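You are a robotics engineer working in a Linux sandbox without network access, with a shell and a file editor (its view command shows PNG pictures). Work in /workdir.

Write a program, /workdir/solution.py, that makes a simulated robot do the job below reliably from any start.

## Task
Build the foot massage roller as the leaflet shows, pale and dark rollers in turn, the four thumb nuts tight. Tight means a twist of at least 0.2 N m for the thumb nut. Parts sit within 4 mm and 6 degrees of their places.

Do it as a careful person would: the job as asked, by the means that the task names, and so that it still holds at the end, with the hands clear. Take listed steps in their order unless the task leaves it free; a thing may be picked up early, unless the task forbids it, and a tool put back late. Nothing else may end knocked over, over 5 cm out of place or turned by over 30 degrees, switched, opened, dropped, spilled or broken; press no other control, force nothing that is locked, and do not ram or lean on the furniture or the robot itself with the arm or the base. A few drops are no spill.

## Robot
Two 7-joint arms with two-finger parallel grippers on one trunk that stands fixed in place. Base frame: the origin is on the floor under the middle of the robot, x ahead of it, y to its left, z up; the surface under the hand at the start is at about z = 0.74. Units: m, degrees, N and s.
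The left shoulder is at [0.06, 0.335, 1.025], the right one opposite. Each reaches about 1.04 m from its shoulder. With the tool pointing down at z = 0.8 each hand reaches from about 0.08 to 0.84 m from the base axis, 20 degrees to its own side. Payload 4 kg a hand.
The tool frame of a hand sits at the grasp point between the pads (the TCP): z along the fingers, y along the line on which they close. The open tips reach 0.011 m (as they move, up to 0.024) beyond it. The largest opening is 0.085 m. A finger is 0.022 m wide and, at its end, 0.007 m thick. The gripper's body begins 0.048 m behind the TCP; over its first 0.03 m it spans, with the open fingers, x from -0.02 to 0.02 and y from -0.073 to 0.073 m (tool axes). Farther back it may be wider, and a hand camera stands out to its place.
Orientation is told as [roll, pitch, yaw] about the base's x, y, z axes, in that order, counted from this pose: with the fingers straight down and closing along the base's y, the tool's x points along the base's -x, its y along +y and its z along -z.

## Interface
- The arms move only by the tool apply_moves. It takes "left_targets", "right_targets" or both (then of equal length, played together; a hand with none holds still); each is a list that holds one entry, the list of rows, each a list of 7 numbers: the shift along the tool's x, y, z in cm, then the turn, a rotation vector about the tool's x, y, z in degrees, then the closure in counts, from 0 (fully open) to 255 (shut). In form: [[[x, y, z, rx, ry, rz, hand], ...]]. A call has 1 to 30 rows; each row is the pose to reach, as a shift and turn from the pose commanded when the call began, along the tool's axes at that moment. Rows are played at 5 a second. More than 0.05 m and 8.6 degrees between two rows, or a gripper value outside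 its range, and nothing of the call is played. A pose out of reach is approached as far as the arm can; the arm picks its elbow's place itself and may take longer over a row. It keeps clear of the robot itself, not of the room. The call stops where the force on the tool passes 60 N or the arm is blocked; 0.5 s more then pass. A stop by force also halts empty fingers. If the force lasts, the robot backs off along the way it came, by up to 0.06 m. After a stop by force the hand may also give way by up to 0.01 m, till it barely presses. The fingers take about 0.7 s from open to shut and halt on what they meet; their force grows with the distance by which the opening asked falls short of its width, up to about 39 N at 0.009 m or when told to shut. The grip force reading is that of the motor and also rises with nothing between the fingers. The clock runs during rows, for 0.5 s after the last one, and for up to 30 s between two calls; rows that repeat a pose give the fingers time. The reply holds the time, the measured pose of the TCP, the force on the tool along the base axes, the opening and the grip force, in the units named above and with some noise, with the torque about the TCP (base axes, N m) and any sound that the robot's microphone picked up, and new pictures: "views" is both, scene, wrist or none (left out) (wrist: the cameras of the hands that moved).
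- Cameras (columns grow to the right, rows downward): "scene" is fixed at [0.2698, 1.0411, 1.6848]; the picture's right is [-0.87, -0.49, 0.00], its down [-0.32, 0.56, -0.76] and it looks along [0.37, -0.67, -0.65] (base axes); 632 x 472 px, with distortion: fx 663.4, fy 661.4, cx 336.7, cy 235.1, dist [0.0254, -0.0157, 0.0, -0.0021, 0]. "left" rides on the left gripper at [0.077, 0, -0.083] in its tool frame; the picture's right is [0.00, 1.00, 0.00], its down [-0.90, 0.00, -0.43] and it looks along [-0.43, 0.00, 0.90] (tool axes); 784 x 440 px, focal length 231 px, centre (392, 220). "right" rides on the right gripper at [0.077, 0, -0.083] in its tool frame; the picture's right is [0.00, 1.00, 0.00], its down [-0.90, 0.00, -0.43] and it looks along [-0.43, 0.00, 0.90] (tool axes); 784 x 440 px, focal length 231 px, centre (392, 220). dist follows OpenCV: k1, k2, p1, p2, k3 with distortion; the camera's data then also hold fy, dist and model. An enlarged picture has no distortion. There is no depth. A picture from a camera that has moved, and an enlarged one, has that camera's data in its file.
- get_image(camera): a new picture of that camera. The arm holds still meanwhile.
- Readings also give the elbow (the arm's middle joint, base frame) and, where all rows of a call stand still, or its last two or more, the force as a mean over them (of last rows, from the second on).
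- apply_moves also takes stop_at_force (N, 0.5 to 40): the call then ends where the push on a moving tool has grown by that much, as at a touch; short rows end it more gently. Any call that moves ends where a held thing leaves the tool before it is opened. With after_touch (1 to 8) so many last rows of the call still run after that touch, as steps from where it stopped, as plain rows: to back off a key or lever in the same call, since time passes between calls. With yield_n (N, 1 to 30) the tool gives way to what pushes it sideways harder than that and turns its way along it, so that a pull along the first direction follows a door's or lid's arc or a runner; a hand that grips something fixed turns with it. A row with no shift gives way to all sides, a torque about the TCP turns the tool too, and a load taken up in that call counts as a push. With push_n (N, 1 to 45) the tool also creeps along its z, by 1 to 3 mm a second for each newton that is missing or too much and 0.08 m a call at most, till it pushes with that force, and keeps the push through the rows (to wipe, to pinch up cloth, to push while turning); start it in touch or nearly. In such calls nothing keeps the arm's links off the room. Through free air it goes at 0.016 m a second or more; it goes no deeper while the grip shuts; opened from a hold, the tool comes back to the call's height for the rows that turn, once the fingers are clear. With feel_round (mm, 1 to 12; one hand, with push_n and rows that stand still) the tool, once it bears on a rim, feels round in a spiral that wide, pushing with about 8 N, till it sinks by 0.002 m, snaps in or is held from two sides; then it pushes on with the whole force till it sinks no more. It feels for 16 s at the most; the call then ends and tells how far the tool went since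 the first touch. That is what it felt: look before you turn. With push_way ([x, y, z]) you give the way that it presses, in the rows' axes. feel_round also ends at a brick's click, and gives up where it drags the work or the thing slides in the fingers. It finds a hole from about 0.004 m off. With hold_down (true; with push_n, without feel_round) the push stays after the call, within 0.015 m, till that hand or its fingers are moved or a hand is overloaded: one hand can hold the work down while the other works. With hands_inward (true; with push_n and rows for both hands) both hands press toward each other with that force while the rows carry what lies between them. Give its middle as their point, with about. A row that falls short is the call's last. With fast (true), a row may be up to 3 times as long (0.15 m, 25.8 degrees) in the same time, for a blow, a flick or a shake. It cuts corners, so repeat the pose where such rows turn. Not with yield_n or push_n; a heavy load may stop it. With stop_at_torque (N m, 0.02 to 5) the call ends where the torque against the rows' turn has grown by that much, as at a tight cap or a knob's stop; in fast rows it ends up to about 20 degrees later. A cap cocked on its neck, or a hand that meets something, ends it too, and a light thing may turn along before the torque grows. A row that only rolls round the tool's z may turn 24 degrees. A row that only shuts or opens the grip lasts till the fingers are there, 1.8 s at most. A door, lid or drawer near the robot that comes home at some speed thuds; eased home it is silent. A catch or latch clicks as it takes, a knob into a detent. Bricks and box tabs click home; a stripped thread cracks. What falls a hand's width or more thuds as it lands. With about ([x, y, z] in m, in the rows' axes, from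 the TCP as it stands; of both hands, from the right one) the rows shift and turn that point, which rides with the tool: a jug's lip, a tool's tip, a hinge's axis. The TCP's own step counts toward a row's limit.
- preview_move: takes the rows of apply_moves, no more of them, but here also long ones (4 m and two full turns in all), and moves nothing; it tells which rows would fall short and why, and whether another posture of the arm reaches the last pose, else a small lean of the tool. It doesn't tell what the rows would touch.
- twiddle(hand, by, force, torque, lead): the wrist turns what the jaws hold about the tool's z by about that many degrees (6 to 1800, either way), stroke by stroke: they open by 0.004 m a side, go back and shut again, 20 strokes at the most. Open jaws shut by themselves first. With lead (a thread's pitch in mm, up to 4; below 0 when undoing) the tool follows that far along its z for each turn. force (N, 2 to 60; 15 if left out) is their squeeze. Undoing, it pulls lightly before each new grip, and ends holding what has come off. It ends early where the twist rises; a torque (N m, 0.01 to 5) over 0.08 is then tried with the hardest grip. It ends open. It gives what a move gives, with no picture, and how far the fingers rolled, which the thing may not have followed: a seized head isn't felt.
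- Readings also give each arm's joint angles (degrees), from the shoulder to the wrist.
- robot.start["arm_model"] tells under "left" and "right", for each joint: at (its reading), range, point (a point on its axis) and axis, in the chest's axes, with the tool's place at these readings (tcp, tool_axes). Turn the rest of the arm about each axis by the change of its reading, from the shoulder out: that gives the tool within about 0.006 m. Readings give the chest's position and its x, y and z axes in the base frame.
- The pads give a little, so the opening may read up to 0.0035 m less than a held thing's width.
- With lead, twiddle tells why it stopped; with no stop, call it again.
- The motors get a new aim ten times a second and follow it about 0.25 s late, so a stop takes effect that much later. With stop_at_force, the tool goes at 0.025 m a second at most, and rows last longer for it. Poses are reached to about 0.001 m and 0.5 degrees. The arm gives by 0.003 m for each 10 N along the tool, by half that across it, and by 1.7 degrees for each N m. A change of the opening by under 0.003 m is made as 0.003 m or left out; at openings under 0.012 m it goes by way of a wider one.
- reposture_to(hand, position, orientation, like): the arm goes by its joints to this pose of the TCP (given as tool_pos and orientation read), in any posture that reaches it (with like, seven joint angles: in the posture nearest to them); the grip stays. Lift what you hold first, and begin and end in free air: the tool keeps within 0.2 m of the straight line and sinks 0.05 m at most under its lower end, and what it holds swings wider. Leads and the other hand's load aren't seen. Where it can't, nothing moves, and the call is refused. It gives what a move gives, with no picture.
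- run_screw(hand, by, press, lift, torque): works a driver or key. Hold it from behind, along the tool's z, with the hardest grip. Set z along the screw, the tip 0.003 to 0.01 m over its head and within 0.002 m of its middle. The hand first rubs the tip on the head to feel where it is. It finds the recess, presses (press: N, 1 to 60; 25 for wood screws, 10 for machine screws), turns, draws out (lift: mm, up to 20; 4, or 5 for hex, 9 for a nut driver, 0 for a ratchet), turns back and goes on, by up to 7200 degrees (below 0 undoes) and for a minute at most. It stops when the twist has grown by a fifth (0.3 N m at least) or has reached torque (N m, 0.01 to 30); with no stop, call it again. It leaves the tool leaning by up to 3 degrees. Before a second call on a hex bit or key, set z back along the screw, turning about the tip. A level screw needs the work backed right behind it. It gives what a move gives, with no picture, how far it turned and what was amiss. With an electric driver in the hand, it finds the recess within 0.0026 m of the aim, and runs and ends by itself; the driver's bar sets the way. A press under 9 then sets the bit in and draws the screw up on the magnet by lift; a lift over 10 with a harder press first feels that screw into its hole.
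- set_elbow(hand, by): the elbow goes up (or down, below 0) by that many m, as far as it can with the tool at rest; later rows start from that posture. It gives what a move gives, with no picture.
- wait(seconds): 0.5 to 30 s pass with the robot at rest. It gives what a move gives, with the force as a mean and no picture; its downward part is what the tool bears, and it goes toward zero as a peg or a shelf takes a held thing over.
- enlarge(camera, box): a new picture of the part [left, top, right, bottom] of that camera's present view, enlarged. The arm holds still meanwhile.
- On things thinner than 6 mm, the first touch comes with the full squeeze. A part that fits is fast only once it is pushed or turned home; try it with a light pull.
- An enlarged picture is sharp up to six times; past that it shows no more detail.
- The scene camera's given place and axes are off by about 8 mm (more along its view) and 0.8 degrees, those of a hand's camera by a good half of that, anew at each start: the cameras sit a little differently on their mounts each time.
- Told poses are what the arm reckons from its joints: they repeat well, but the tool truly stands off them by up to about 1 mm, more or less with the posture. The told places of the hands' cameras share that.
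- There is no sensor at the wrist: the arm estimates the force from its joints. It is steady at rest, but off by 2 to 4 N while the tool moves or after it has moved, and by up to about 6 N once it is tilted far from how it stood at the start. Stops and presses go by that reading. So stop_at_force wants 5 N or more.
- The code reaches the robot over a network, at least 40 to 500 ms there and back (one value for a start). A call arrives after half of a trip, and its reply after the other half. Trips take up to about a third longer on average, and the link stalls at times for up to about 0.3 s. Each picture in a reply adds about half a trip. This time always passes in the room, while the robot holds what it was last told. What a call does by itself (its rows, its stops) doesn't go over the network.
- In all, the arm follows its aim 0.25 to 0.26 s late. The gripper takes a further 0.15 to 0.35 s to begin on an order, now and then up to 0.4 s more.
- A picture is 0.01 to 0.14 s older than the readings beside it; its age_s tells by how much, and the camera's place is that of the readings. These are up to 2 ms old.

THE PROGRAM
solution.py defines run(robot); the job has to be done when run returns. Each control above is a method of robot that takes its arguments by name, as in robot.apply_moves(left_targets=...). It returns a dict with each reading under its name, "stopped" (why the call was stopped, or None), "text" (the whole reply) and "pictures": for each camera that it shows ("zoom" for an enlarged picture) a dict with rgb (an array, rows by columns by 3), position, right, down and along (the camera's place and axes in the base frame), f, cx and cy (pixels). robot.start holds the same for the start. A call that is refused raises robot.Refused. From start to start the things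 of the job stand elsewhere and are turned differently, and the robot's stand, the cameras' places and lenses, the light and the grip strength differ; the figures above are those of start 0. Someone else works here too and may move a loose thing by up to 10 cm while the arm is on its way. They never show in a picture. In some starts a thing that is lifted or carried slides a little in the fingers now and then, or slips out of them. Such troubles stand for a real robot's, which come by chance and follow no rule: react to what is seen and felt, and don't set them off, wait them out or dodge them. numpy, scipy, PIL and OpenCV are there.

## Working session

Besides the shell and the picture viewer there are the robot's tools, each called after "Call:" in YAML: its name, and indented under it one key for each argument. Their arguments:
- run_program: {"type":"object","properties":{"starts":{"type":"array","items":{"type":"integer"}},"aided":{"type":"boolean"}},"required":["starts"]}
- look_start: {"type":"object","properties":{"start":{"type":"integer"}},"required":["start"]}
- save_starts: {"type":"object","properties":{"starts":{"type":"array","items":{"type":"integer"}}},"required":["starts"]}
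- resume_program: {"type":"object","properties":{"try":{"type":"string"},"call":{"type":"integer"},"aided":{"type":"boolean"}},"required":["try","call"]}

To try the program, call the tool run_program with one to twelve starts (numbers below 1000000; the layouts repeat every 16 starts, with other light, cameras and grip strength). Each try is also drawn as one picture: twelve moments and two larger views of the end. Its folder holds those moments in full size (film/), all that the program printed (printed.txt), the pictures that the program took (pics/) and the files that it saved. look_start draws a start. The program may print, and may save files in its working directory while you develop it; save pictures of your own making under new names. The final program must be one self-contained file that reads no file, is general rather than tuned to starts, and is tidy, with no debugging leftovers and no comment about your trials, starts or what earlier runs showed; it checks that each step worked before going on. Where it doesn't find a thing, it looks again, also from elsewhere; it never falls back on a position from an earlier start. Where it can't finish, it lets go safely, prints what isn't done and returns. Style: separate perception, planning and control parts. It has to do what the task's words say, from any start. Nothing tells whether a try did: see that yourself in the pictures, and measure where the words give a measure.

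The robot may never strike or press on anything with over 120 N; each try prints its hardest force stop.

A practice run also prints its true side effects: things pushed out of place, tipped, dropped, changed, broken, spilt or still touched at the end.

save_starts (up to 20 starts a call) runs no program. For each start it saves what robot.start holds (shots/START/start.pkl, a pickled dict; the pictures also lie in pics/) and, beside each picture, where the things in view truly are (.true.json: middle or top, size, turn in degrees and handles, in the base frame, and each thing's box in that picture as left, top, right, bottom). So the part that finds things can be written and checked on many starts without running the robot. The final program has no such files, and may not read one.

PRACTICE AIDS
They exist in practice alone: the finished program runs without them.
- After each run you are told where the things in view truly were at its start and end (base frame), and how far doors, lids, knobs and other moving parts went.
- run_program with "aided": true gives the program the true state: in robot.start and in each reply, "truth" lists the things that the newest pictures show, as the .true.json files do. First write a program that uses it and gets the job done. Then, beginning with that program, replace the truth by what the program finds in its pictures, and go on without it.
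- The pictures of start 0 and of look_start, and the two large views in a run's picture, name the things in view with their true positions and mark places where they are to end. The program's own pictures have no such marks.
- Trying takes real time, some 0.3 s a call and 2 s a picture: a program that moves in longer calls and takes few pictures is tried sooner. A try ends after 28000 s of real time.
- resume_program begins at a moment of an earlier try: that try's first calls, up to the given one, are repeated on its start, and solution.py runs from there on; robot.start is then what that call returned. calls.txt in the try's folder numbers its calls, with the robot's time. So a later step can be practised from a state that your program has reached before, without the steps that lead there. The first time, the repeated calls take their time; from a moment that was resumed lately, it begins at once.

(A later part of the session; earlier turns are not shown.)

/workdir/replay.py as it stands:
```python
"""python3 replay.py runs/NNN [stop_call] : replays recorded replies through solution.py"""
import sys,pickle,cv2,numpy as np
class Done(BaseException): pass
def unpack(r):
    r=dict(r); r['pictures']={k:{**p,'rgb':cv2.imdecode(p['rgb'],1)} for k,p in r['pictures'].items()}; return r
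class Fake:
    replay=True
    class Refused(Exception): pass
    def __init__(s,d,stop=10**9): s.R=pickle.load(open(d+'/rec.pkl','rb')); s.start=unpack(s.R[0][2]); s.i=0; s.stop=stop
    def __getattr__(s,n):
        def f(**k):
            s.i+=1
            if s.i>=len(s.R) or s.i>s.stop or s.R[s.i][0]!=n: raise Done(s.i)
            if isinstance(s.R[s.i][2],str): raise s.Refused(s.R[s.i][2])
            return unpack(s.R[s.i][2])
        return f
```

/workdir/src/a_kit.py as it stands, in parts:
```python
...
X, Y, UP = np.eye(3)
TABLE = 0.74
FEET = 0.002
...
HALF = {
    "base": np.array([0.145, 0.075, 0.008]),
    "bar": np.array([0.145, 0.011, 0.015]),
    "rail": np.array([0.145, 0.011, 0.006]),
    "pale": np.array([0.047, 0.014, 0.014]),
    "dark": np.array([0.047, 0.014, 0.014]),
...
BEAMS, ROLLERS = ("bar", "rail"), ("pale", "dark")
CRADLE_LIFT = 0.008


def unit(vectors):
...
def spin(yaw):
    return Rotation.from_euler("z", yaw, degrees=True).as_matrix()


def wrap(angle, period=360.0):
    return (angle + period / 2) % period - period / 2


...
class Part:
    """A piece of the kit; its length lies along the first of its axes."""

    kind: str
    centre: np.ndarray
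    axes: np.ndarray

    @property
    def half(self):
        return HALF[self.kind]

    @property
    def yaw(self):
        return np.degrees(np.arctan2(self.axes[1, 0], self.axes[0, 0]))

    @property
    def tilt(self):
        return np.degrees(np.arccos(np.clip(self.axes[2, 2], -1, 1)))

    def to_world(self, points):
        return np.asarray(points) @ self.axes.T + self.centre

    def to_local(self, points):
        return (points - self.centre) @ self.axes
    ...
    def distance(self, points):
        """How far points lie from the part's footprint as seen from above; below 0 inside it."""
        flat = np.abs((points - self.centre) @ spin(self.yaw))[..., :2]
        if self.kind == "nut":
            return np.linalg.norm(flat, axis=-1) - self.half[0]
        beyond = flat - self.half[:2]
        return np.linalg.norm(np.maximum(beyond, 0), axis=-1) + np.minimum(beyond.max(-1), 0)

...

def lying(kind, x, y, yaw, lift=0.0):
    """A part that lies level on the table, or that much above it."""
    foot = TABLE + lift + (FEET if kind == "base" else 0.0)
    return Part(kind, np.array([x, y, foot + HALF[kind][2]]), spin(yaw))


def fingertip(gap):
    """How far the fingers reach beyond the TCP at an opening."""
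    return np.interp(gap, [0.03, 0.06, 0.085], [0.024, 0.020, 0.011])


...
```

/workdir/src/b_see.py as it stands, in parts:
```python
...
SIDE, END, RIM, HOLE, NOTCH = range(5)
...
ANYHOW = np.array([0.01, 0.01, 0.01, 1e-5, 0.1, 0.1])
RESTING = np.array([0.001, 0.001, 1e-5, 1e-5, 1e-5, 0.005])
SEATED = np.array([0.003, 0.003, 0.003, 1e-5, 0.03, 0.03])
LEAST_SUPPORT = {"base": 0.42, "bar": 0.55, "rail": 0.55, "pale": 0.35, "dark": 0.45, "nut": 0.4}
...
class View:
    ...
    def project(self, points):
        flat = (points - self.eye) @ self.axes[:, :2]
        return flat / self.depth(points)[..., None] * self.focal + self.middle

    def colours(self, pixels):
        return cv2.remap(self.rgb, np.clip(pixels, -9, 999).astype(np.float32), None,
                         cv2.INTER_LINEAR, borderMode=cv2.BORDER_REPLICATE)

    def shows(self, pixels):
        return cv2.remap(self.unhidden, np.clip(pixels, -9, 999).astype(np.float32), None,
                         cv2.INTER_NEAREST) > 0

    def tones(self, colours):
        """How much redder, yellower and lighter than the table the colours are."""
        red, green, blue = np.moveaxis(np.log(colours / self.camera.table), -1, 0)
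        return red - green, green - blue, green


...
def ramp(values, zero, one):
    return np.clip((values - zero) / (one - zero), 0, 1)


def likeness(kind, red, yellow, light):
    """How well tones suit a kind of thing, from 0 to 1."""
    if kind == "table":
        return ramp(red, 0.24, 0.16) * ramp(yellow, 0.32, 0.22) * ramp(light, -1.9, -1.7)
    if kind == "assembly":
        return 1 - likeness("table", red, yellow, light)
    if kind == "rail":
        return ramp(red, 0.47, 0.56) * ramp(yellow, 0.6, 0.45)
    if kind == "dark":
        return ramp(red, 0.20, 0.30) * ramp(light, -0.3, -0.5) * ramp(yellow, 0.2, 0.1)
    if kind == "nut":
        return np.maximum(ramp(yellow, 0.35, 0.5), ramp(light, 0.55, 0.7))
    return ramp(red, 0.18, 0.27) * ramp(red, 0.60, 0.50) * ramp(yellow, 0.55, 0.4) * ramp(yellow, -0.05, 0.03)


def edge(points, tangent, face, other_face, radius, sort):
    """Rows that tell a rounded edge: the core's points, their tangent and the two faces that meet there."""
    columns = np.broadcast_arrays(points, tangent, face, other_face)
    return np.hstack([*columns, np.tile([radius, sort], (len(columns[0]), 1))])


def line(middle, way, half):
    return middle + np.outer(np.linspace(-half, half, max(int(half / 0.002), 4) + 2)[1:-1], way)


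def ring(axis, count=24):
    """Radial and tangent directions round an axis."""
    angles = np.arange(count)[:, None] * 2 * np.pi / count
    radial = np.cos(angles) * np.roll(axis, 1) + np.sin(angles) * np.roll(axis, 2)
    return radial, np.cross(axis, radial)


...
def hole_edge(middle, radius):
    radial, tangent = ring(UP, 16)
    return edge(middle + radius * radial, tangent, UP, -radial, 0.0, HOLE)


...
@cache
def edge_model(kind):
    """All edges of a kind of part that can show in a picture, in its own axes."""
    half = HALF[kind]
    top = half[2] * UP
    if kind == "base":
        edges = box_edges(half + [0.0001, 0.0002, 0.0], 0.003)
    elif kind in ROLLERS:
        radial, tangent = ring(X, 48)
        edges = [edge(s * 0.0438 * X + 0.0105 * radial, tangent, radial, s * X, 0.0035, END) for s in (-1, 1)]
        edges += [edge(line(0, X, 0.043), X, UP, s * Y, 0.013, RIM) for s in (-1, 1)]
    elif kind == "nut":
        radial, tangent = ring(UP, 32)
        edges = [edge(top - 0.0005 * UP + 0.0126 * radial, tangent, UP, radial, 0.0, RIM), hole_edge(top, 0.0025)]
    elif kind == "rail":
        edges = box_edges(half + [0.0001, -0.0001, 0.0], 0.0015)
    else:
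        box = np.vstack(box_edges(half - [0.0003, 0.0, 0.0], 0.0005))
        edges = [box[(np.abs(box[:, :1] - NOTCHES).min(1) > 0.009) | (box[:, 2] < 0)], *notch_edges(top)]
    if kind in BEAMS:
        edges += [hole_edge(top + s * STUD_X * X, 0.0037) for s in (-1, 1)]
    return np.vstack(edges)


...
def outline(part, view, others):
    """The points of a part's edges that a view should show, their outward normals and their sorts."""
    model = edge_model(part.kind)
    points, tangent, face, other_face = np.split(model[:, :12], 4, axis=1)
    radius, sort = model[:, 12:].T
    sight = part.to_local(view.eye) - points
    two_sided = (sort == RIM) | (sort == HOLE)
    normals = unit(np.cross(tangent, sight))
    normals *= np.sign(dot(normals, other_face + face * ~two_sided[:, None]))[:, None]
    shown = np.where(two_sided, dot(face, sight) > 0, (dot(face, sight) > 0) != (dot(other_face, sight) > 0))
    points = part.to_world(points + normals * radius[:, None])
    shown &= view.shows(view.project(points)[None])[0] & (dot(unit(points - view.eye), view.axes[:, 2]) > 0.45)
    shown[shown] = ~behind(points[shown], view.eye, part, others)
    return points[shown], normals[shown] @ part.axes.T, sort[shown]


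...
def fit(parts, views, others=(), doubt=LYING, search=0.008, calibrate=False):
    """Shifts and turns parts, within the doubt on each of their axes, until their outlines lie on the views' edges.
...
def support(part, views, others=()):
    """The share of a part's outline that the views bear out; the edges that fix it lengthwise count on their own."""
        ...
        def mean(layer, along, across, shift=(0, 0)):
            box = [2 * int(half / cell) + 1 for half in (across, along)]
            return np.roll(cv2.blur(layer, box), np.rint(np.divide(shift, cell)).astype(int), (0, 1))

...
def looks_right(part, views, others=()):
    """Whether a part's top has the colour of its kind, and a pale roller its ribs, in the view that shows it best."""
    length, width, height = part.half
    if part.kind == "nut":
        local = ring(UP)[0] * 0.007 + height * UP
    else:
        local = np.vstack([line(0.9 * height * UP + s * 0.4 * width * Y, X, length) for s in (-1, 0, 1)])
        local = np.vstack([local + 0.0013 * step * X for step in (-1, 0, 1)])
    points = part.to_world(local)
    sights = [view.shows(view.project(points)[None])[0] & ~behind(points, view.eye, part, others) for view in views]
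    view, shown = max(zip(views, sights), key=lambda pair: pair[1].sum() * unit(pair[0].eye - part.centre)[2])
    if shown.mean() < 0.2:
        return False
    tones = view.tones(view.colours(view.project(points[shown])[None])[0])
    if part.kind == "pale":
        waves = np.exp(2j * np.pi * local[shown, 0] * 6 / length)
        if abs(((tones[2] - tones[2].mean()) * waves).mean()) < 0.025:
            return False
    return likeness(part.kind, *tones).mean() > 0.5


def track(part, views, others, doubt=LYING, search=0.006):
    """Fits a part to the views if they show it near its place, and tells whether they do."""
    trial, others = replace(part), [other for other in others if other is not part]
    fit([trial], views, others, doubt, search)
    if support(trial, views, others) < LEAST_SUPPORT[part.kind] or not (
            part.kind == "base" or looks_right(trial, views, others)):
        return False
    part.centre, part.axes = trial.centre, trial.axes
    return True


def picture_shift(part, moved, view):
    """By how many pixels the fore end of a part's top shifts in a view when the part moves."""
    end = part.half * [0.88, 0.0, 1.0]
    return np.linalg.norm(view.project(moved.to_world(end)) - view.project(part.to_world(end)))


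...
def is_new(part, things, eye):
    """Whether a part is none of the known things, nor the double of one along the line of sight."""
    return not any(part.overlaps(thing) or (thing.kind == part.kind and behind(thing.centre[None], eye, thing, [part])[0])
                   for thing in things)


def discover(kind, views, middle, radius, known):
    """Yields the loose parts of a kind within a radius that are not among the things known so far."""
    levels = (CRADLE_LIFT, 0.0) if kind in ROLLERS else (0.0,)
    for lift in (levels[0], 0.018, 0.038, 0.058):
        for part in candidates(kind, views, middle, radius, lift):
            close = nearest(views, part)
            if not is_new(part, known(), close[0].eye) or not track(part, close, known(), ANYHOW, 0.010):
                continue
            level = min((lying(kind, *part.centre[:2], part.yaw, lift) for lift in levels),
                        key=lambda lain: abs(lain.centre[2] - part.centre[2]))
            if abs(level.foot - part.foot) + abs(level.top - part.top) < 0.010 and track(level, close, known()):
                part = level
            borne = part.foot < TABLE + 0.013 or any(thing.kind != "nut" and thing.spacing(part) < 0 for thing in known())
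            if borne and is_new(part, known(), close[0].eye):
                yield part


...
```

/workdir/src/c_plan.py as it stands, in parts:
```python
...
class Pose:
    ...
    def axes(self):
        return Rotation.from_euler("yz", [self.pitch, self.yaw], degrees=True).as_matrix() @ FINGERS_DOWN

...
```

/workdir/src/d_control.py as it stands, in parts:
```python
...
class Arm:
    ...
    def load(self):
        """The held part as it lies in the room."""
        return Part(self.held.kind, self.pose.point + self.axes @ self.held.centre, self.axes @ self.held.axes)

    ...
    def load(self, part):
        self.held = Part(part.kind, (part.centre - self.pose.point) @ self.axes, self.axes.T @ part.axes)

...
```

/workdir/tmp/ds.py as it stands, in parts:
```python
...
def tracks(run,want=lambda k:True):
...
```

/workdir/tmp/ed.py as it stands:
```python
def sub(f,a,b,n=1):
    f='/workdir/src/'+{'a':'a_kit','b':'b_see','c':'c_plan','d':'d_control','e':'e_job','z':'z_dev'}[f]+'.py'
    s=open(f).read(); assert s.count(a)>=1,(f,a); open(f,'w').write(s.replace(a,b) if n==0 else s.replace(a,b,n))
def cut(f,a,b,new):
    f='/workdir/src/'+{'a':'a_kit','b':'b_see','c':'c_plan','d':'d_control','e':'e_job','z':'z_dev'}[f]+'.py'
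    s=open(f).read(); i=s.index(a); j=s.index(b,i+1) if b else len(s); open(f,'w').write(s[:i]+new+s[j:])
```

```bash
cd /workdir && awk '/fill dark roller in notch 2/,0' runs/017_start160/log.txt | head -30 | cut -c1-190; echo; awk '/fill far left nut/,0' runs/017_start162/log.txt | head -60 | cut -c1-190
```

```text
#192 t376 fill dark roller in notch 2
#194 t380   inspect base ok [651.   50.8 750. ] tilt 0.0 sup 0.99 moved [-0.3  0.2  0. ] px 0.4 err[1.  0.8 0. ] dyaw 0.5 truetilt 0
#194 t380   seated bar ok [711.3  51.1 773.4] tilt 0.1 sup 0.90 moved [0.2 0.3 0.4] px 0.7 err[0.3 1.1 0.4] dyaw 0.6 truetilt 0
#194 t380   seated bar ok [590.2  49.1 773.1] tilt 0.1 sup 0.91 moved [ 1.2 -0.8  0.1] px 1.6 err[0.2 1.1 0.1] dyaw 0.4 truetilt 0
#194 t380 pick dark[ 771.9 -309.7  762. ] 22 Grasp(side=-1, yaw=np.float64(-158.04493641533224), pitch=25.0, shift=0.0, spare=0.014)
#195 t383   pick dark ok [ 771.5 -310.7  762. ] tilt 0.0 sup 0.75 moved [-0.7 -0.7  0. ] px 1.4 err[ 0.5 -0.7  0. ] dyaw -0.2 truetilt 0
#196 t384   pick dark ok [ 771.7 -309.5  762. ] tilt 0.0 sup 0.80 moved [0.6 1.1 0. ] px 2.2 err[0.7 0.5 0. ] dyaw -0.1 truetilt 0
#197 t387     apply_m {'stop_at_force': 12} z 0.7809 F [0.8, 0.0, 0.2] gap 0.0416 
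#197 t387   pick dark FAIL [ 771.4 -309.2  762. ] tilt 0.0 sup 0.82 moved [-0.2  0.3  0. ] px 1.0 err[0.4 0.8 0. ] dyaw 0.1 truetilt 0
#197 t387 recover the dark part is not where it was
#202 t394   review dark ok [ 790.9 -356.8  762. ] tilt 0.0 sup 0.87 moved [-0.2 -0.   0. ] px 0.2 err[ 1.9 -0.8  0. ] dyaw 0.6 truetilt 0
#202 t394   review dark ok [ 771.8 -309.6  762. ] tilt 0.0 sup 0.76 moved [ 0.1 -0.2  0. ] px 0.1 err[0.8 0.4 0. ] dyaw 0.4 truetilt 0
#202 t394 fill dark roller in notch 2
#204 t399   inspect base ok [650.7  51.  750. ] tilt 0.0 sup 1.00 moved [-0.2 -0.3 -0. ] px 0.3 err[0.7 1.  0. ] dyaw 0.5 truetilt 0
#204 t399   seated bar ok [711.2  51.3 773.4] tilt 0.2 sup 0.91 moved [0.2 0.5 0.4] px 0.7 err[0.2 1.3 0.4] dyaw 0.5 truetilt 0
#204 t399   seated bar ok [590.1  49.5 772.9] tilt 0.0 sup 0.91 moved [ 1.  -0.6 -0.1] px 1.4 err[ 0.1  1.5 -0.1] dyaw 0.3 truetilt 0
#204 t399 pick dark[ 771.8 -309.6  762. ] 22 Grasp(side=-1, yaw=np.float64(-157.5819816524056), pitch=25.0, shift=0.0, spare=0.014)
#205 t402   pick dark ok [ 771.4 -310.3  762. ] tilt 0.0 sup 0.77 moved [-0.6 -0.5  0. ] px 1.5 err[ 0.4 -0.3  0. ] dyaw -0.4 truetilt 0
#206 t404   pick dark FAIL [ 771.5 -309.7  762. ] tilt 0.0 sup 0.77 moved [0.3 0.6 0. ] px 1.3 err[0.5 0.3 0. ] dyaw -0.2 truetilt 0
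#206 t404 recover the dark part is not where it was
#211 t411   review dark ok [ 791.2 -356.9  762. ] tilt 0.0 sup 0.87 moved [ 0.3 -0.2  0. ] px 0.7 err[ 2.2 -0.9  0. ] dyaw -0.1 truetilt 0
#211 t411   review dark ok [ 772.2 -309.6  762. ] tilt 0.0 sup 0.73 moved [1.  0.4 0. ] px 1.1 err[1.2 0.4 0. ] dyaw 0.1 truetilt 0
#211 t411 fill dark roller in notch 2
#213 t416   inspect base ok [651.1  50.9 750. ] tilt 0.0 sup 0.99 moved [0.1 0.4 0. ] px 0.3 err[1.1 0.9 0. ] dyaw 0.4 truetilt 0
#213 t416   seated bar ok [711.2  51.1 773.7] tilt 0.2 sup 0.87 moved [0.3 0.2 0.7] px 0.8 err[0.2 1.1 0.7] dyaw 0.6 truetilt 0
#213 t416   seated bar ok [590.3  49.2 773.5] tilt 0.2 sup 0.88 moved [ 1.2 -0.8  0.5] px 1.8 err[0.3 1.2 0.5] dyaw 0.4 truetilt 0
#213 t416 pick dark[ 772.2 -309.6  762. ] 22 Grasp(side=-1, yaw=np.float64(-157.92707070459898), pitch=25.0, shift=0.0, spare=0.014)
#214 t419   pick dark ok [ 771.7 -309.2  762. ] tilt 0.0 sup 0.76 moved [-0.3  0.6  0. ] px 0.7 err[0.7 0.8 0. ] dyaw -0.0 truetilt 0
#215 t421   pick dark ok [ 771.4 -309.8  762. ] tilt 0.0 sup 0.82 moved [-0.5 -0.5  0. ] px 1.3 err[0.4 0.2 0. ] dyaw -0.2 truetilt 0
#216 t423     apply_m {'stop_at_force': 12} z 0.7806 F [0.5, 0.7, -0.4] gap 0.042 

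#311 t658 fill far left nut
#313 t662   inspect base ok [649.5  49.6 750. ] tilt 0.0 sup 1.00 moved [-0.2 -0.   0. ] px 1.5 err[-0.5  0.6  0. ] dyaw -0.1 truetilt 0
#313 t662 pick nut[540.  70. 747.] 0 Grasp(side=1, yaw=np.float64(180.0), pitch=0.0, shift=0.0, spare=0.014)
#314 t666   pick nut ok [541.   69.1 747. ] tilt 0.0 sup 1.00 moved [ 1.  -0.9  0. ] px 1.5 err[-0.   0.1  0. ] dyaw 0.0 truetilt 0
#315 t668   pick nut ok [540.6  68.8 747. ] tilt 0.0 sup 0.96 moved [-0.4 -0.3  0. ] px 0.8 err[-0.4 -0.2  0. ] dyaw 0.0 truetilt 0
#316 t670     apply_m {'stop_at_force': 12} z 0.7669 F [0.6, -0.2, 2.5] gap 0.0394 
#316 t670   pick nut ok [540.5  68.7 747. ] tilt 0.0 sup 1.00 moved [-0.  -0.1 -0. ] px 0.2 err[-0.5 -0.3  0. ] dyaw 0.0 truetilt 0
#317 t671    settle [0.1 0.3 0.4] 0.10
#318 t672   pick nut ok [540.5  68.5 747. ] tilt 0.0 sup 0.96 moved [-0.1 -0.2  0. ] px 0.3 err[-0.5 -0.5  0. ] dyaw 0.0 truetilt 0
#319 t674     apply_m {} z 0.8435 F [-0.6, -0.1, 1.2] gap 0.0 stopped in row 5 (left hand): the held thing left the tool; 
#319 t674 recover the nut part slipped out
#325 t683   find_base base ok [649.8  49.  750. ] tilt 0.0 sup 1.00 moved [0.6 0.3 0. ] px 0.5 err[-0.2  0.   0. ] dyaw -0.1 truetilt 0
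#325 t683   review nut ok [540.3 -49.5 747. ] tilt 0.0 sup 0.95 moved [ 0.3  0.5 -0. ] px 0.4 err[ 0.3  0.5 -0. ] dyaw 0.0 truetilt 0
#325 t683   review nut ok [541.3  18.8 747. ] tilt 0.0 sup 1.00 moved [ 1.3 -1.2 -0. ] px 1.4 err[ 0.3 -0.2 -0. ] dyaw 0.0 truetilt 0
#325 t683 survey
#334 t705   find_base base ok [649.5  49.3 750. ] tilt 0.0 sup 0.98 moved [-0.2 -0.2  0. ] px 0.2 err[-0.5  0.3  0. ] dyaw -0.0 truetilt 0
#334 t705   review nut ok [540.1 -49.6 747. ] tilt 0.0 sup 0.94 moved [-0.1 -0.1 -0. ] px 0.1 err[ 0.1  0.4 -0. ] dyaw 0.0 truetilt 0
#334 t705   review nut ok [541.1  19.  747. ] tilt 0.0 sup 1.00 moved [-0.1  0.2  0. ] px 0.2 err[ 0.1 -0.  -0. ] dyaw 0.0 truetilt 0
#334 t705   review nut ok [ 670.6 -129.9  747. ] tilt 0.0 sup 0.96 moved [ 0.6  0.1 -0. ] px 0.4 err[-0.4  0.1 -0. ] dyaw 0.0 truetilt 0
#334 t705   discover nut ok [528.5  91.5 739.9] tilt 1.2 sup 0.41 moved [-2.5  2.5 -7.1] px 1.1 err[ -3.5   4.5 -13.1] dyaw 0.0 truetilt 90
#334 t705 fill far left nut
#337 t714   inspect base ok [649.5  50.2 750. ] tilt 0.0 sup 1.00 moved [-0.9 -0.   0. ] px 8.1 err[-0.5  1.2  0. ] dyaw -0.2 truetilt 0
#337 t714 pick nut[528.5  91.5 739.9] 0 Grasp(side=1, yaw=np.float64(165.0), pitch=0.0, shift=0.0, spare=0.014)
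#338 t718   pick nut FAIL [527.3  90.3 739.8] tilt 1.2 sup 0.40 moved [-1.1 -1.2  0. ] px 1.8 err[ -4.7   3.3 -13.2] dyaw 0.0 truetilt 90
#338 t718 recover the nut part is not where it was
#342 t725   find_base base ok [649.5  49.4 750. ] tilt 0.0 sup 1.00 moved [ 0.8 -0.   0. ] px 0.7 err[-0.5  0.4  0. ] dyaw -0.2 truetilt 0
#342 t725   review nut ok [541.   19.2 747. ] tilt 0.0 sup 0.99 moved [-0.1  0.2  0. ] px 0.2 err[ 0.   0.2 -0. ] dyaw 0.0 truetilt 0
#342 t725   review nut ok [530.2  91.5 744.7] tilt 2.3 sup 0.40 moved [ 1.8 -0.   4.8] px 1.0 err[-1.8  4.5 -8.3] dyaw 0.0 truetilt 90
#342 t725 fill far left nut
#344 t732   inspect base ok [649.5  49.8 750. ] tilt 0.0 sup 1.00 moved [-0.4 -0.   0. ] px 3.6 err[-0.5  0.8  0. ] dyaw -0.1 truetilt 0
#344 t732 pick nut[530.2  91.5 744.7] 0 Grasp(side=1, yaw=np.float64(165.0), pitch=0.0, shift=0.0, spare=0.014)
#345 t736   pick nut ok [528.8  90.4 744.6] tilt 2.3 sup 0.42 moved [-1.4 -1.1  0. ] px 1.9 err[-3.2  3.4 -8.4] dyaw 0.0 truetilt 90
#346 t738   pick nut FAIL [530.   88.  744.7] tilt 2.3 sup 0.29 moved [ 1.2 -2.5 -0. ] px 4.2 err[-2.   1.  -8.3] dyaw 0.0 truetilt 90
#346 t738 recover the nut part is not where it was
#351 t746   find_base base ok [649.9  49.1 750. ] tilt 0.0 sup 1.00 moved [0.7 0.4 0. ] px 0.7 err[-0.1  0.1  0. ] dyaw -0.1 truetilt 0
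#351 t746   review nut ok [541.2  18.9 747. ] tilt 0.0 sup 0.99 moved [ 0.2 -0.3 -0. ] px 0.3 err[ 0.2 -0.1 -0. ] dyaw 0.0 truetilt 0
#351 t746   review nut ok [530.6  91.1 746.8] tilt 3.0 sup 0.40 moved [1.9 0.7 2.1] px 1.4 err[-1.4  4.1 -6.2] dyaw 0.0 truetilt 90
#351 t746 fill far left nut
#353 t752   inspect base ok [649.9  49.9 750. ] tilt 0.0 sup 1.00 moved [-0.9  0.   0. ] px 8.0 err[-0.1  0.9  0. ] dyaw 0.1 truetilt 0
#353 t752 pick nut[530.6  91.1 746.8] 0 Grasp(side=1, yaw=np.float64(165.0), pitch=0.0, shift=0.0, spare=0.014)
#354 t756   pick nut ok [529.8  90.5 746.8] tilt 3.0 sup 0.44 moved [-0.7 -0.7  0. ] px 1.1 err[-2.2  3.5 -6.2] dyaw 0.0 truetilt 90
#355 t758   pick nut FAIL [530.9  87.9 746.8] tilt 3.0 sup 0.33 moved [ 1.1 -2.6 -0. ] px 4.4 err[-1.1  0.9 -6.2] dyaw 0.0 truetilt 90
```

```bash
cd /workdir && python3 - <<'EOF'
import pickle,glob,numpy as np
np.set_printoptions(precision=3,suppress=True)
for f in sorted(glob.glob('/workdir/runs/01[57]_*/rec.pkl')):
    R=[r for r in pickle.load(open(f,'rb')) if not isinstance(r[2],str)]
    for i,r in enumerate(R):
        if 'left the tool' in (r[2].get('stopped') or ''):
            h='left' if 'left_targets' in r[1] else 'right'
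            p0=np.array(R[i-1][2][h+'_tool_pos']); p1=np.array(r[2][h+'_tool_pos'])
            T=next(x[2]['truth'] for x in R[i+1:] if x[2].get('pictures')) 
            t=min(T,key=lambda t:np.linalg.norm(np.array(t['centre'])[:2]-p1[:2]))
            print(f[-17:-8],i,r[2]['stopped'][11:17],len(r[1][h+'_targets'][0]),p0,p1,t['name'],t['centre'],t['tilt'],t.get('size'), r[2].get('sound'))
EOF
```

```text
_start153 183 row 5  5 [ 0.739 -0.286  0.781] [ 0.738 -0.286  0.863] ribbed roller [0.742, -0.287, 0.762] 0 [0.028, 0.13, 0.028] None
_start153 196 row 5  5 [ 0.738 -0.286  0.782] [ 0.738 -0.287  0.85 ] ribbed roller [0.742, -0.286, 0.762] 0 [0.028, 0.13, 0.028] None
_start160 127 row 5  5 [ 0.711 -0.172  0.781] [ 0.711 -0.172  0.863] ribbed roller [0.716, -0.171, 0.762] 67 [0.028, 0.13, 0.028] None
_start162 246 row 5  5 [0.804 0.382 0.768] [0.803 0.382 0.857] top rail [0.79, 0.381, 0.746] 0 [0.29, 0.022, 0.012] None
_start162 263 row 5  5 [0.811 0.381 0.769] [0.811 0.381 0.859] top rail [0.795, 0.38, 0.746] 0 [0.29, 0.022, 0.012] None
_start162 319 row 5  5 [0.54  0.069 0.767] [0.54  0.069 0.844] thumb nut [0.532, 0.087, 0.753] 90 [0.026, 0.026, 0.014] None
_start164 32 row 1  2 [0.568 0.06  0.779] [0.564 0.06  0.78 ] thumb nut [0.57, 0.06, 0.747] 0 [0.026, 0.026, 0.014] None
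_start166 396 row 5  5 [0.55  0.001 0.767] [ 0.55  -0.     0.845] thumb nut [0.547, -0.005, 0.747] 0 [0.026, 0.026, 0.014] None
_start166 410 row 1  14 [ 0.549 -0.005  0.863] [ 0.55  -0.007  0.863] thumb nut [0.547, -0.012, 0.747] 0 [0.026, 0.026, 0.014] None
_start167 126 row 5  5 [0.715 0.317 0.773] [0.715 0.316 0.844] notched bar [0.715, 0.315, 0.755] 0 [0.29, 0.022, 0.03] None
_start167 361 row 5  5 [0.551 0.059 0.766] [0.551 0.059 0.857] thumb nut [0.533, 0.1, 0.747] 180 [0.026, 0.026, 0.014] None
```

```bash
cd /workdir && cat tmp/crop.py; python3 - <<'EOF'
import pickle,numpy as np,cv2
ims=[]
for run,calls in (('017_start162',(338,345,346,355)),('017_start167',(370,371,372,376))):
    R=[r for r in pickle.load(open(f'/workdir/runs/{run}/rec.pkl','rb')) if not isinstance(r[2],str)]
    row=[]
    for n in calls:
        r=R[n][2]; p=r['pictures']['left']; im=cv2.imdecode(p['rgb'],1)[...,::-1]
        t=[t for t in r['truth'] if t['name']=='thumb nut' and t['tilt']>30][0]
        d=np.array(t['centre'])-p['position']; u=np.array([d@p['right'],d@p['down']])/(d@p['along'])*p['f']+[p['cx'],p['cy']]
        u=u.astype(int); row.append(cv2.resize(im[u[1]-40:u[1]+40,u[0]-40:u[0]+40],None,fx=4,fy=4,interpolation=cv2.INTER_CUBIC))
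    print(t); ims.append(np.hstack(row))
cv2.imwrite('/workdir/tmp/a.png',np.vstack(ims))
EOF
```

```text
"""crop.py run side x0 y0 x1 y1 k calls..."""
import sys; sys.path.insert(0,'/workdir')
from replay import *
R=[r for r in pickle.load(open('/workdir/'+sys.argv[1]+'/rec.pkl','rb')) if not isinstance(r[2],str)]; side=sys.argv[2]; x0,y0,x1,y1=map(int,sys.argv[3:7]); k=float(sys.argv[7])
ims=[cv2.resize(unpack(R[int(n)][2])['pictures'][side]['rgb'][y0:y1,x0:x1],None,fx=k,fy=k,interpolation=cv2.INTER_CUBIC)[...,::-1] for n in sys.argv[8:]]
per=max(1,1600//ims[0].shape[1])
if len(ims)>per:
    while len(ims)%per: ims.append(ims[0]*0)
cv2.imwrite('/workdir/tmp/a.png',np.vstack([np.hstack(ims[i:i+per]) for i in range(0,len(ims),per)]))
{'name': 'thumb nut', 'centre': [0.532, 0.087, 0.753], 'size': [0.026, 0.026, 0.014], 'yaw': -154.0, 'tilt': 90, 'foot_top_z': [0.739, 0.767]}
{'name': 'thumb nut', 'centre': [0.533, 0.099, 0.747], 'size': [0.026, 0.026, 0.014], 'yaw': -150.0, 'tilt': 180, 'foot_top_z': [0.74, 0.754]}
```

View /workdir/tmp/a.png

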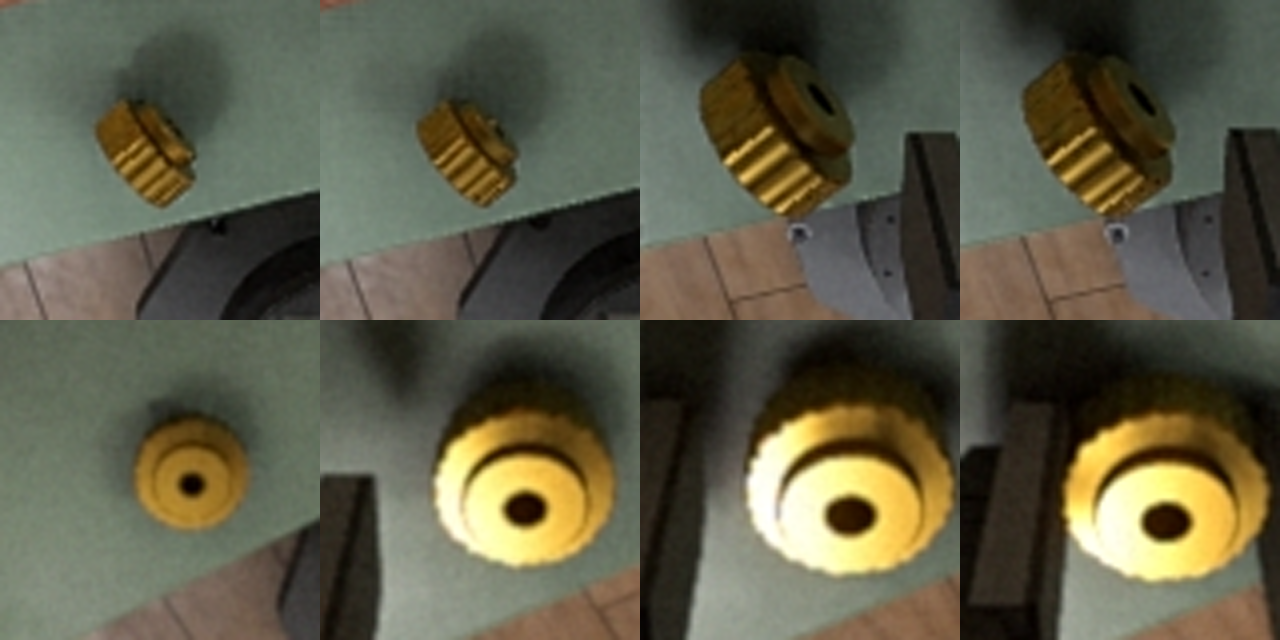

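```bash
cd /workdir && for s in 160 162 167 166; do python3 tmp/keepall.py runs/017_start$s >/dev/null 2>&1 & 
[ $s = 162 ] && wait; done; wait; cd tmp && cat > t20.py <<'EOF'
from ds import *
for run in sorted(glob.glob('/workdir/runs/01[257]_*')):
    import os
    if not os.path.exists(run+'/tracks.pkl'): continue
    rows=[]
    for k in tracks(run,lambda k:k.kind=='dark' and k.who in('pick','check_load')):
        q=k.now; v=k.views[0]
        P=q.to_world(np.vstack([line(0.9*.014*UP+s*.4*.014*Y,X,.047) for s in(-1,0,1)])); u=v.project(P); u=u[v.shows(u[None])[0]]
        if len(u)<5: continue
        t=v.tones(v.colours(u[None])[0]); rows.append((likeness('dark',*t).mean(),k.n,np.median(t,1),np.median(v.colours(u[None])[0],0)))
    rows.sort(key=lambda r:r[0]); print(run[-8:],*[f'{a:.2f} #{n} {t} {c.round()}' for a,n,t,c in rows[:2]])
EOF
python3 t20.py
```

```text
start128 0.57 #205 [ 0.54  0.14 -1.57] [32. 21. 15.] 0.57 #204 [ 0.52  0.13 -1.32] [40. 27. 19.]
start130 0.68 #187 [ 0.48  0.08 -1.38] [43. 32. 26.] 0.72 #206 [ 0.49  0.09 -1.4 ] [43. 31. 25.]
start133 0.66 #217 [ 0.51  0.1  -1.63] [27. 20. 16.] 0.67 #197 [ 0.5   0.1  -1.48] [32. 23. 18.]
start139
start145 0.66 #188 [ 0.55  0.12 -1.63] [31. 21. 16.] 0.70 #207 [ 0.52  0.11 -1.55] [34. 23. 17.]
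start147 0.80 #220 [ 0.5   0.06 -1.41] [36. 26. 21.] 0.82 #202 [ 0.49  0.05 -1.33] [37. 28. 22.]
start148 0.56 #197 [ 0.5   0.12 -1.43] [37. 23. 16.] 0.57 #218 [ 0.5   0.12 -1.3 ] [42. 27. 19.]
start151 0.74 #223 [ 0.48  0.06 -1.12] [49. 35. 29.] 0.75 #203 [ 0.47  0.06 -1.16] [47. 34. 26.]
start153 0.69 #246 [ 0.48  0.09 -1.29] [42. 29. 23.] 0.71 #227 [ 0.47  0.07 -1.29] [44. 30. 24.]
start160 0.41 #197 [ 0.55  0.17 -1.75] [32. 19. 13.] 0.43 #226 [ 0.55  0.17 -1.7 ] [33. 20. 13.]
start162 0.67 #201 [ 0.52  0.09 -1.45] [36. 24. 18.] 0.69 #221 [ 0.5   0.07 -1.38] [38. 25. 20.]
start166 0.73 #219 [ 0.48  0.08 -1.52] [37. 27. 22.] 0.75 #223 [ 0.48  0.08 -1.61] [33. 24. 20.]
start167 0.63 #223 [ 0.48  0.07 -1.36] [40. 28. 21.] 0.67 #222 [ 0.43  0.04 -0.92] [60. 44. 35.]
```

```bash
cd /workdir && grep -H FAIL runs/017_*/log.txt | grep -v "start162.*truetilt 90" | sed 's/runs.017_start//; s/.log.txt//' | cut -c1-170 | head -50; cd tmp; cat > t21.py <<'EOF'
from ds import *
# nut shape from the inverted / rim pictures
run='/workdir/runs/017_start167'
for k in tracks(run,lambda k:k.n in(371,372) and k.kind=='nut'):
    v=k.views[0]; c=np.array(k.true['centre']); print(k.n,c,v.eye)
    ims=[]
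    im=cv2.resize(np.clip(v.rgb,0,255).astype(np.uint8),None,fx=8,fy=8,interpolation=cv2.INTER_CUBIC)
    p=Part('nut',c.copy(),np.eye(3))
    import types
    # fit the circles one by one
    for name,r,z in(('collar',.0088,.007),('hole',.0025,.007),('disc',.0128,.003),('foot',.013,-.007)):
        P=c+ring(UP,40)[0]*r+z*UP
        for u in v.project(P): cv2.circle(im,tuple(((u+.5)*8-.5).round().astype(int)),2,(255,0,0),-1)
    u=(v.project(c)*8).astype(int); cv2.imwrite(f'n{k.n}.png',im[u[1]-300:u[1]+300,u[0]-300:u[0]+300,::-1])
cv2.imwrite('a.png',np.hstack([cv2.imread('n371.png'),cv2.imread('n372.png')]))
EOF
python3 t21.py
```

```text
160:#141 t298   pick pale FAIL [ 716.8 -171.5  762. ] tilt 0.0 sup 0.30 moved [-0.4 -0.1 -0. ] px 0.8 err[-0.2  0.5 -1. ] dyaw 1.1 truetilt 67
160:#197 t387   pick dark FAIL [ 771.4 -309.2  762. ] tilt 0.0 sup 0.82 moved [-0.2  0.3  0. ] px 1.0 err[0.4 0.8 0. ] dyaw 0.1 truetilt 0
160:#206 t404   pick dark FAIL [ 771.5 -309.7  762. ] tilt 0.0 sup 0.77 moved [0.3 0.6 0. ] px 1.3 err[0.5 0.3 0. ] dyaw -0.2 truetilt 0
160:#216 t423   pick dark FAIL [ 771.4 -309.4  762. ] tilt 0.0 sup 0.81 moved [0.2 0.3 0. ] px 1.2 err[0.4 0.6 0. ] dyaw 0.1 truetilt 0
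160:#226 t443   pick dark FAIL [ 771.2 -309.4  762. ] tilt 0.0 sup 0.81 moved [-0.1  0.4  0. ] px 1.3 err[0.2 0.6 0. ] dyaw 0.2 truetilt 0
161:#249 t517   pick rail FAIL [693.2 470.8 746. ] tilt 0.0 sup 0.00 moved [0. 0. 0.] px 0.0 err[-11.8 -62.2   0. ] dyaw -11.8 truetilt 0
161:#254 t525   review rail FAIL [693.2 470.8 746. ] tilt 0.0 sup 0.00 moved [0. 0. 0.] px 0.0 err[-11.8 -62.2   0. ] dyaw -11.8 truetilt 0
163:#284 t560   pick nut FAIL [540.3 180.5 747. ] tilt 0.0 sup 0.75 moved [-0.6  0.3 -0. ] px 1.2 err[ 0.3 -0.5 -0. ] dyaw 0.0 truetilt 1
163:#333 t1054   pick nut FAIL [541.3 -31.4 747. ] tilt 0.0 sup 0.67 moved [ 0.7 -1.2 -0. ] px 2.8 err[ 1.3 -0.4 -0. ] dyaw 0.0 truetilt 0
163:#362 t1344   pick nut FAIL [541.5  29.4 747. ] tilt 0.0 sup 0.58 moved [-0.1 -0.2 -0. ] px 0.5 err[ 0.5 -0.6 -0. ] dyaw 0.0 truetilt 0
164:#291 t563   pick nut FAIL [550.9 129.4 747. ] tilt 0.0 sup 0.67 moved [-0.3 -0.2 -0. ] px 0.7 err[-0.1 -1.6  0. ] dyaw 0.0 truetilt 0
164:#367 t1293   pick nut FAIL [553.9   8.8 747. ] tilt 0.0 sup 0.58 moved [ 0.3 -0.4  0. ] px 1.0 err[ 1.9 -1.2 -0. ] dyaw 0.0 truetilt 0
165:#324 t1187   pick nut FAIL [540.  20. 747.] tilt 0.0 sup 0.00 moved [0. 0. 0.] px 0.0 err[11. 29.  0.] dyaw 0.0 truetilt 0
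165:#329 t1200   review nut FAIL [540.  20. 747.] tilt 0.0 sup 0.00 moved [0. 0. 0.] px 0.0 err[11. 29.  0.] dyaw 0.0 truetilt 0
165:#365 t1490   pick nut FAIL [541.3  80.1 747. ] tilt 0.0 sup 0.67 moved [ 0.3  0.4 -0. ] px 0.9 err[ 1.3  0.1 -0. ] dyaw 0.0 truetilt 1
166:#292 t561   pick nut FAIL [550.8 130.8 747. ] tilt 0.0 sup 0.75 moved [ 0.1  1.3 -0. ] px 2.8 err[-0.2 -0.2  0. ] dyaw 0.0 truetilt 0
166:#350 t1286   pick nut FAIL [552.2 -50.6 747. ] tilt 0.0 sup 0.67 moved [ 0.1  0.  -0. ] px 0.2 err[ 1.2  0.4 -0. ] dyaw 0.0 truetilt 0
167:#62 t164   pick nut FAIL [629.7 -66.6 747. ] tilt 0.0 sup 0.00 moved [0. 0. 0.] px 0.0 err[ 20.7 -78.6  -0. ] dyaw 0.0 truetilt 0
167:#67 t174   review nut FAIL [629.7 -66.6 747. ] tilt 0.0 sup 0.00 moved [0. 0. 0.] px 0.0 err[ 20.7 -78.6  -0. ] dyaw 0.0 truetilt 0
371 [0.53 0.1  0.75] [0.6  0.07 0.86]
372 [0.53 0.1  0.75] [0.6  0.07 0.84]
```

View /workdir/tmp/a.png

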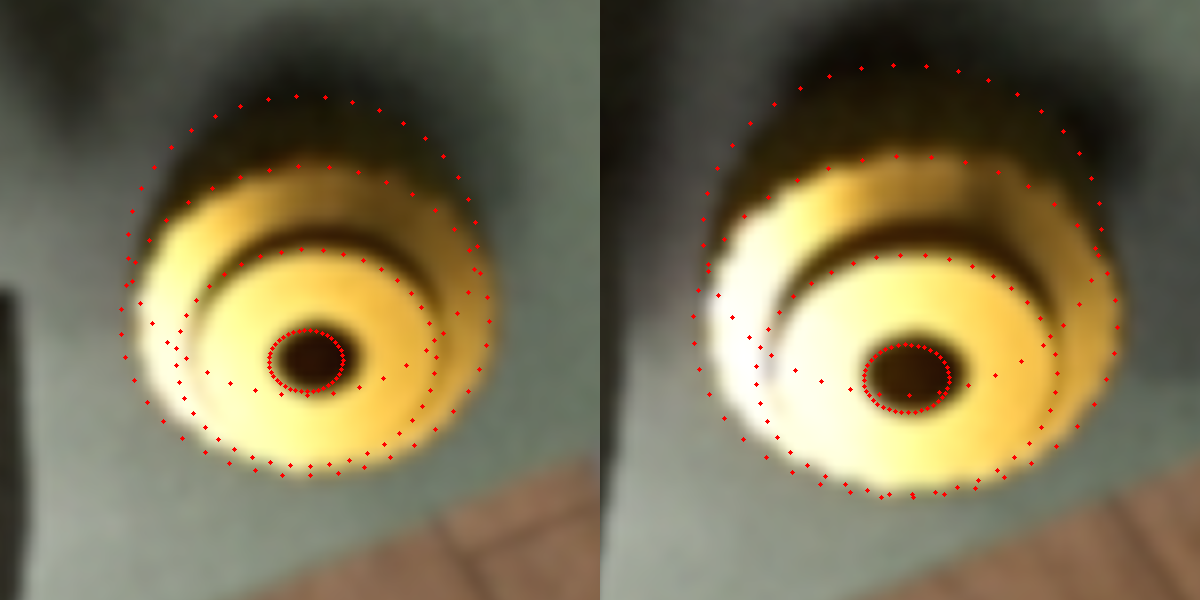

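```bash
cd /workdir
cd tmp && cat > e2.py <<'EOF'
from ed import *
# ---- kit
sub('a','''    """A piece of the kit; its length lies along the first of its axes."""
''','''    """A piece of the kit; its length lies along the first of its axes.

    A nut also has a posture: upright, on its rim with its top facing along that axis, or on its head.
    """
''')
sub('a','''    axes: np.ndarray

    @property
    def half(self):
        return HALF[self.kind]
''','''    axes: np.ndarray
    posture: int = UPRIGHT

    @property
    def half(self):
        return HALF[self.kind][::-1] if self.posture == ON_RIM else HALF[self.kind]

    @property
    def round(self):
        return self.kind == "nut" and self.posture != ON_RIM
''')
sub('a','CRADLE_LIFT = 0.008\n','CRADLE_LIFT = 0.008\nUPRIGHT, ON_RIM, ON_HEAD = range(3)\n')
sub('a','''        if self.kind == "nut":
            return np.linalg.norm(flat''','''        if self.round:
            return np.linalg.norm(flat''')
cut('a','def lying(','def fingertip','''def lying(kind, x, y, yaw, lift=0.0, posture=UPRIGHT):
    """A part that lies level on the table, or that much above it."""
    part = Part(kind, np.array([x, y, TABLE + lift + (FEET if kind == "base" else 0.0)]), spin(yaw), posture)
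    return replace(part, centre=part.centre + part.half[2] * UP)


''')
# ---- perception
sub('b','ramp(light, -0.3, -0.5) * ramp(yellow, 0.2, 0.1)','ramp(light, -0.3, -0.5) * ramp(yellow + 0.1 * light, 0.13, 0.03)')
sub('b','''@cache
def edge_model(kind):''','''def nut_edges(posture):
    """The edges of a nut, which is a knurled disc on a narrower collar."""
    if posture == ON_RIM:
        radial, tangent = ring(X, 32)
        edges = [edge(x * X + radius * radial, tangent, np.sign(x) * X, radial, 0.0, RIM if x == -0.007 else SIDE)
                 for x, radius in ((0.0068, 0.0126), (-0.003, 0.0126), (-0.007, 0.0086))]
        edges += [edge(-0.007 * X + 0.0086 * radial, tangent, radial, -X, 0.0, SIDE)]
        return edges + [edge(line(0.002 * X, X, 0.005), X, UP, s * Y, 0.0127, RIM) for s in (-1, 1)]
    radial, tangent = ring(UP, 32)
    rims = ((0.0065, 0.0126),) if posture == UPRIGHT else ((0.003, 0.0126), (0.007, 0.0086))
    return [edge(z * UP + radius * radial, tangent, UP, radial, 0.0, RIM) for z, radius in rims] + [hole_edge(0.007 * UP, 0.0025)]


@cache
def edge_model(kind, posture):''')
cut('b','''        radial, tangent = ring(UP, 32)
        edges = [edge(top - 0.0005''','    elif kind == "rail":','        edges = nut_edges(posture)\n')
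sub('b','model = edge_model(part.kind)','model = edge_model(part.kind, part.posture)')
sub('b','''    if part.kind == "nut":
        local = ring(UP)[0] * 0.007''','''    if part.round:
        local = ring(UP)[0] * 0.007''')
cut('b','    if support(trial, views, others) < LEAST_SUPPORT','    part.centre, part.axes = trial','''    share = support(trial, views, others)
    plain = part.kind == "base" or (share > 0.7 and part.kind not in ROLLERS)
    if share < LEAST_SUPPORT[part.kind] or not (plain or looks_right(trial, views, others)):
        return False
''')
sub('b','''def picture_shift(''','''def likeliest_posture(nut, views, others):
    """A nut near this one's place, in the posture that the views bear out best."""
    others = [other for other in others if other is not nut]
    ways = [(0, UPRIGHT), (0, ON_HEAD)] + [(yaw, ON_RIM) for yaw in range(0, 360, 30)]
    trials = [lying("nut", *nut.centre[:2], yaw, nut.foot - TABLE, posture) for yaw, posture in ways]
    for trial in trials:
        fit([trial], views, others, TUMBLED, 0.006)
    return max(trials, key=lambda trial: support(trial, views, others) + 0.03 * (trial.posture == nut.posture))


def picture_shift(''')
sub('b','RESTING = ','TUMBLED = np.array([0.01, 0.01, 1e-5, 1e-5, 1e-5, 0.3])\nRESTING = ')
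cut('b','            if not is_new(part, known(), close[0].eye) or not track','            if abs(level.foot','''            if not is_new(part, known(), close[0].eye):
                continue
            if kind == "nut":
                part = likeliest_posture(part, close, known())
            if not (track(part, close, known(), ANYHOW, 0.010) and looks_right(part, close, known())):
                continue
            level = min((lying(kind, *part.centre[:2], part.yaw, lift, part.posture) for lift in levels),
                        key=lambda lain: abs(lain.centre[2] - part.centre[2]))
''')
EOF
python3 e2.py && cat > t22.py <<'EOF'
from ds import *
import os,collections
def cls(q,V,oth):
    oth=[o for o in oth if not(o.kind=='nut' and np.linalg.norm(o.centre-q.centre)<.02)]
    ways=[(0,0),(0,2)]+[(y,1) for y in range(0,360,30)]
    T=[lying('nut',*q.centre[:2],y,0,p) for y,p in ways]
    for t in T: fit([t],V,oth,TUMBLED,.006)
    S=np.array([support(t,V,oth) for t in T]); b=2+S[2:].argmax(); opp=[s for t,s in zip(T[2:],S[2:]) if abs(wrap(t.yaw-T[b].yaw))>90]
    return S[0],S[1],S[b],max(opp,default=0),T[b].yaw,T[S.argmax()].centre
for run in sorted(glob.glob('/workdir/runs/017_*')):
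    if not os.path.exists(run+'/tracks.pkl'): continue
    rows=collections.defaultdict(list)
    for k in tracks(run,lambda k:k.kind=='nut' and k.who in('pick','discover','review')):
        if not k.true or k.true['centre'][2]>.76 or np.linalg.norm((k.was.centre-k.true['centre'])[:2])>.012: continue
        if k.true['tilt']<5 and np.random.rand()<.6: continue
        r=cls(k.was,k.views,k.others)
        if k.true['tilt']>5: print(run[-3:],k.n,k.who,len(k.views),k.true['tilt'],np.array(r[:5]),(r[5]-k.true['centre'])*1000)
        else: rows[k.who].append((r[0]-max(r[1:3]),k.n,*r[:3]))
    for w in rows: print(run[-3:],w,len(rows[w]),'upright worst',np.array(sorted(rows[w])[:2]).tolist() and np.array(sorted(rows[w])[:2]).ravel())
EOF
python3 t22.py
```

```text
160 pick 4 upright worst [ 0.27 39.    1.    0.6   0.73  0.35 41.    1.    0.5   0.65]
162 338 pick 1 90 [  0.4    0.35   0.66   0.61 116.84] [-1.22  1.72 -0.  ]
162 342 review 4 90 [ 0.39  0.31  0.54  0.51 99.51] [-1.44  1.64  0.  ]
162 345 pick 1 90 [  0.38   0.36   0.67   0.57 105.82] [-1.99  0.88 -0.  ]
162 346 pick 1 90 [  0.27   0.5    0.67   0.5  -59.28] [-1.62  2.46  0.  ]
162 351 review 4 90 [  0.39   0.31   0.65   0.54 116.33] [0.03 0.22 0.  ]
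162 354 pick 1 90 [  0.44   0.39   0.65   0.55 117.02] [-1.38  1.79 -0.  ]
162 355 pick 1 90 [  0.31   0.57   0.65   0.6  -59.69] [-1.39  2.6   0.  ]
162 pick 10 upright worst [ 0.18 71.    0.79  0.36  0.61  0.27 47.    0.91  0.33  0.65]
162 review 2 upright worst [  0.14 334.     0.94   0.52   0.79   0.39 325.     1.     0.6    0.61]
166 pick 8 upright worst [ -0.2  292.     0.75   0.8    0.95  -0.18 350.     0.67   0.85   0.85]
167 370 pick 1 180 [  0.77   0.75   0.73   0.7  177.32] [ 1.7  -1.57 -0.  ]
167 371 pick 1 180 [ 0.52  0.85  0.55  0.48 12.61] [-0.38 -0.72 -0.  ]
167 372 pick 1 180 [  0.35   0.88   0.49   0.43 -33.88] [-0.1  -0.67 -0.  ]
167 376 pick 1 180 [  0.62   0.84   0.79   0.54 -29.39] [-0.21 -0.07  0.  ]
167 pick 7 upright worst [ 0.32 42.    0.97  0.34  0.65  0.34 70.    0.98  0.39  0.64]
167 review 1 upright worst [  0.34 367.     0.97   0.6    0.62]
```

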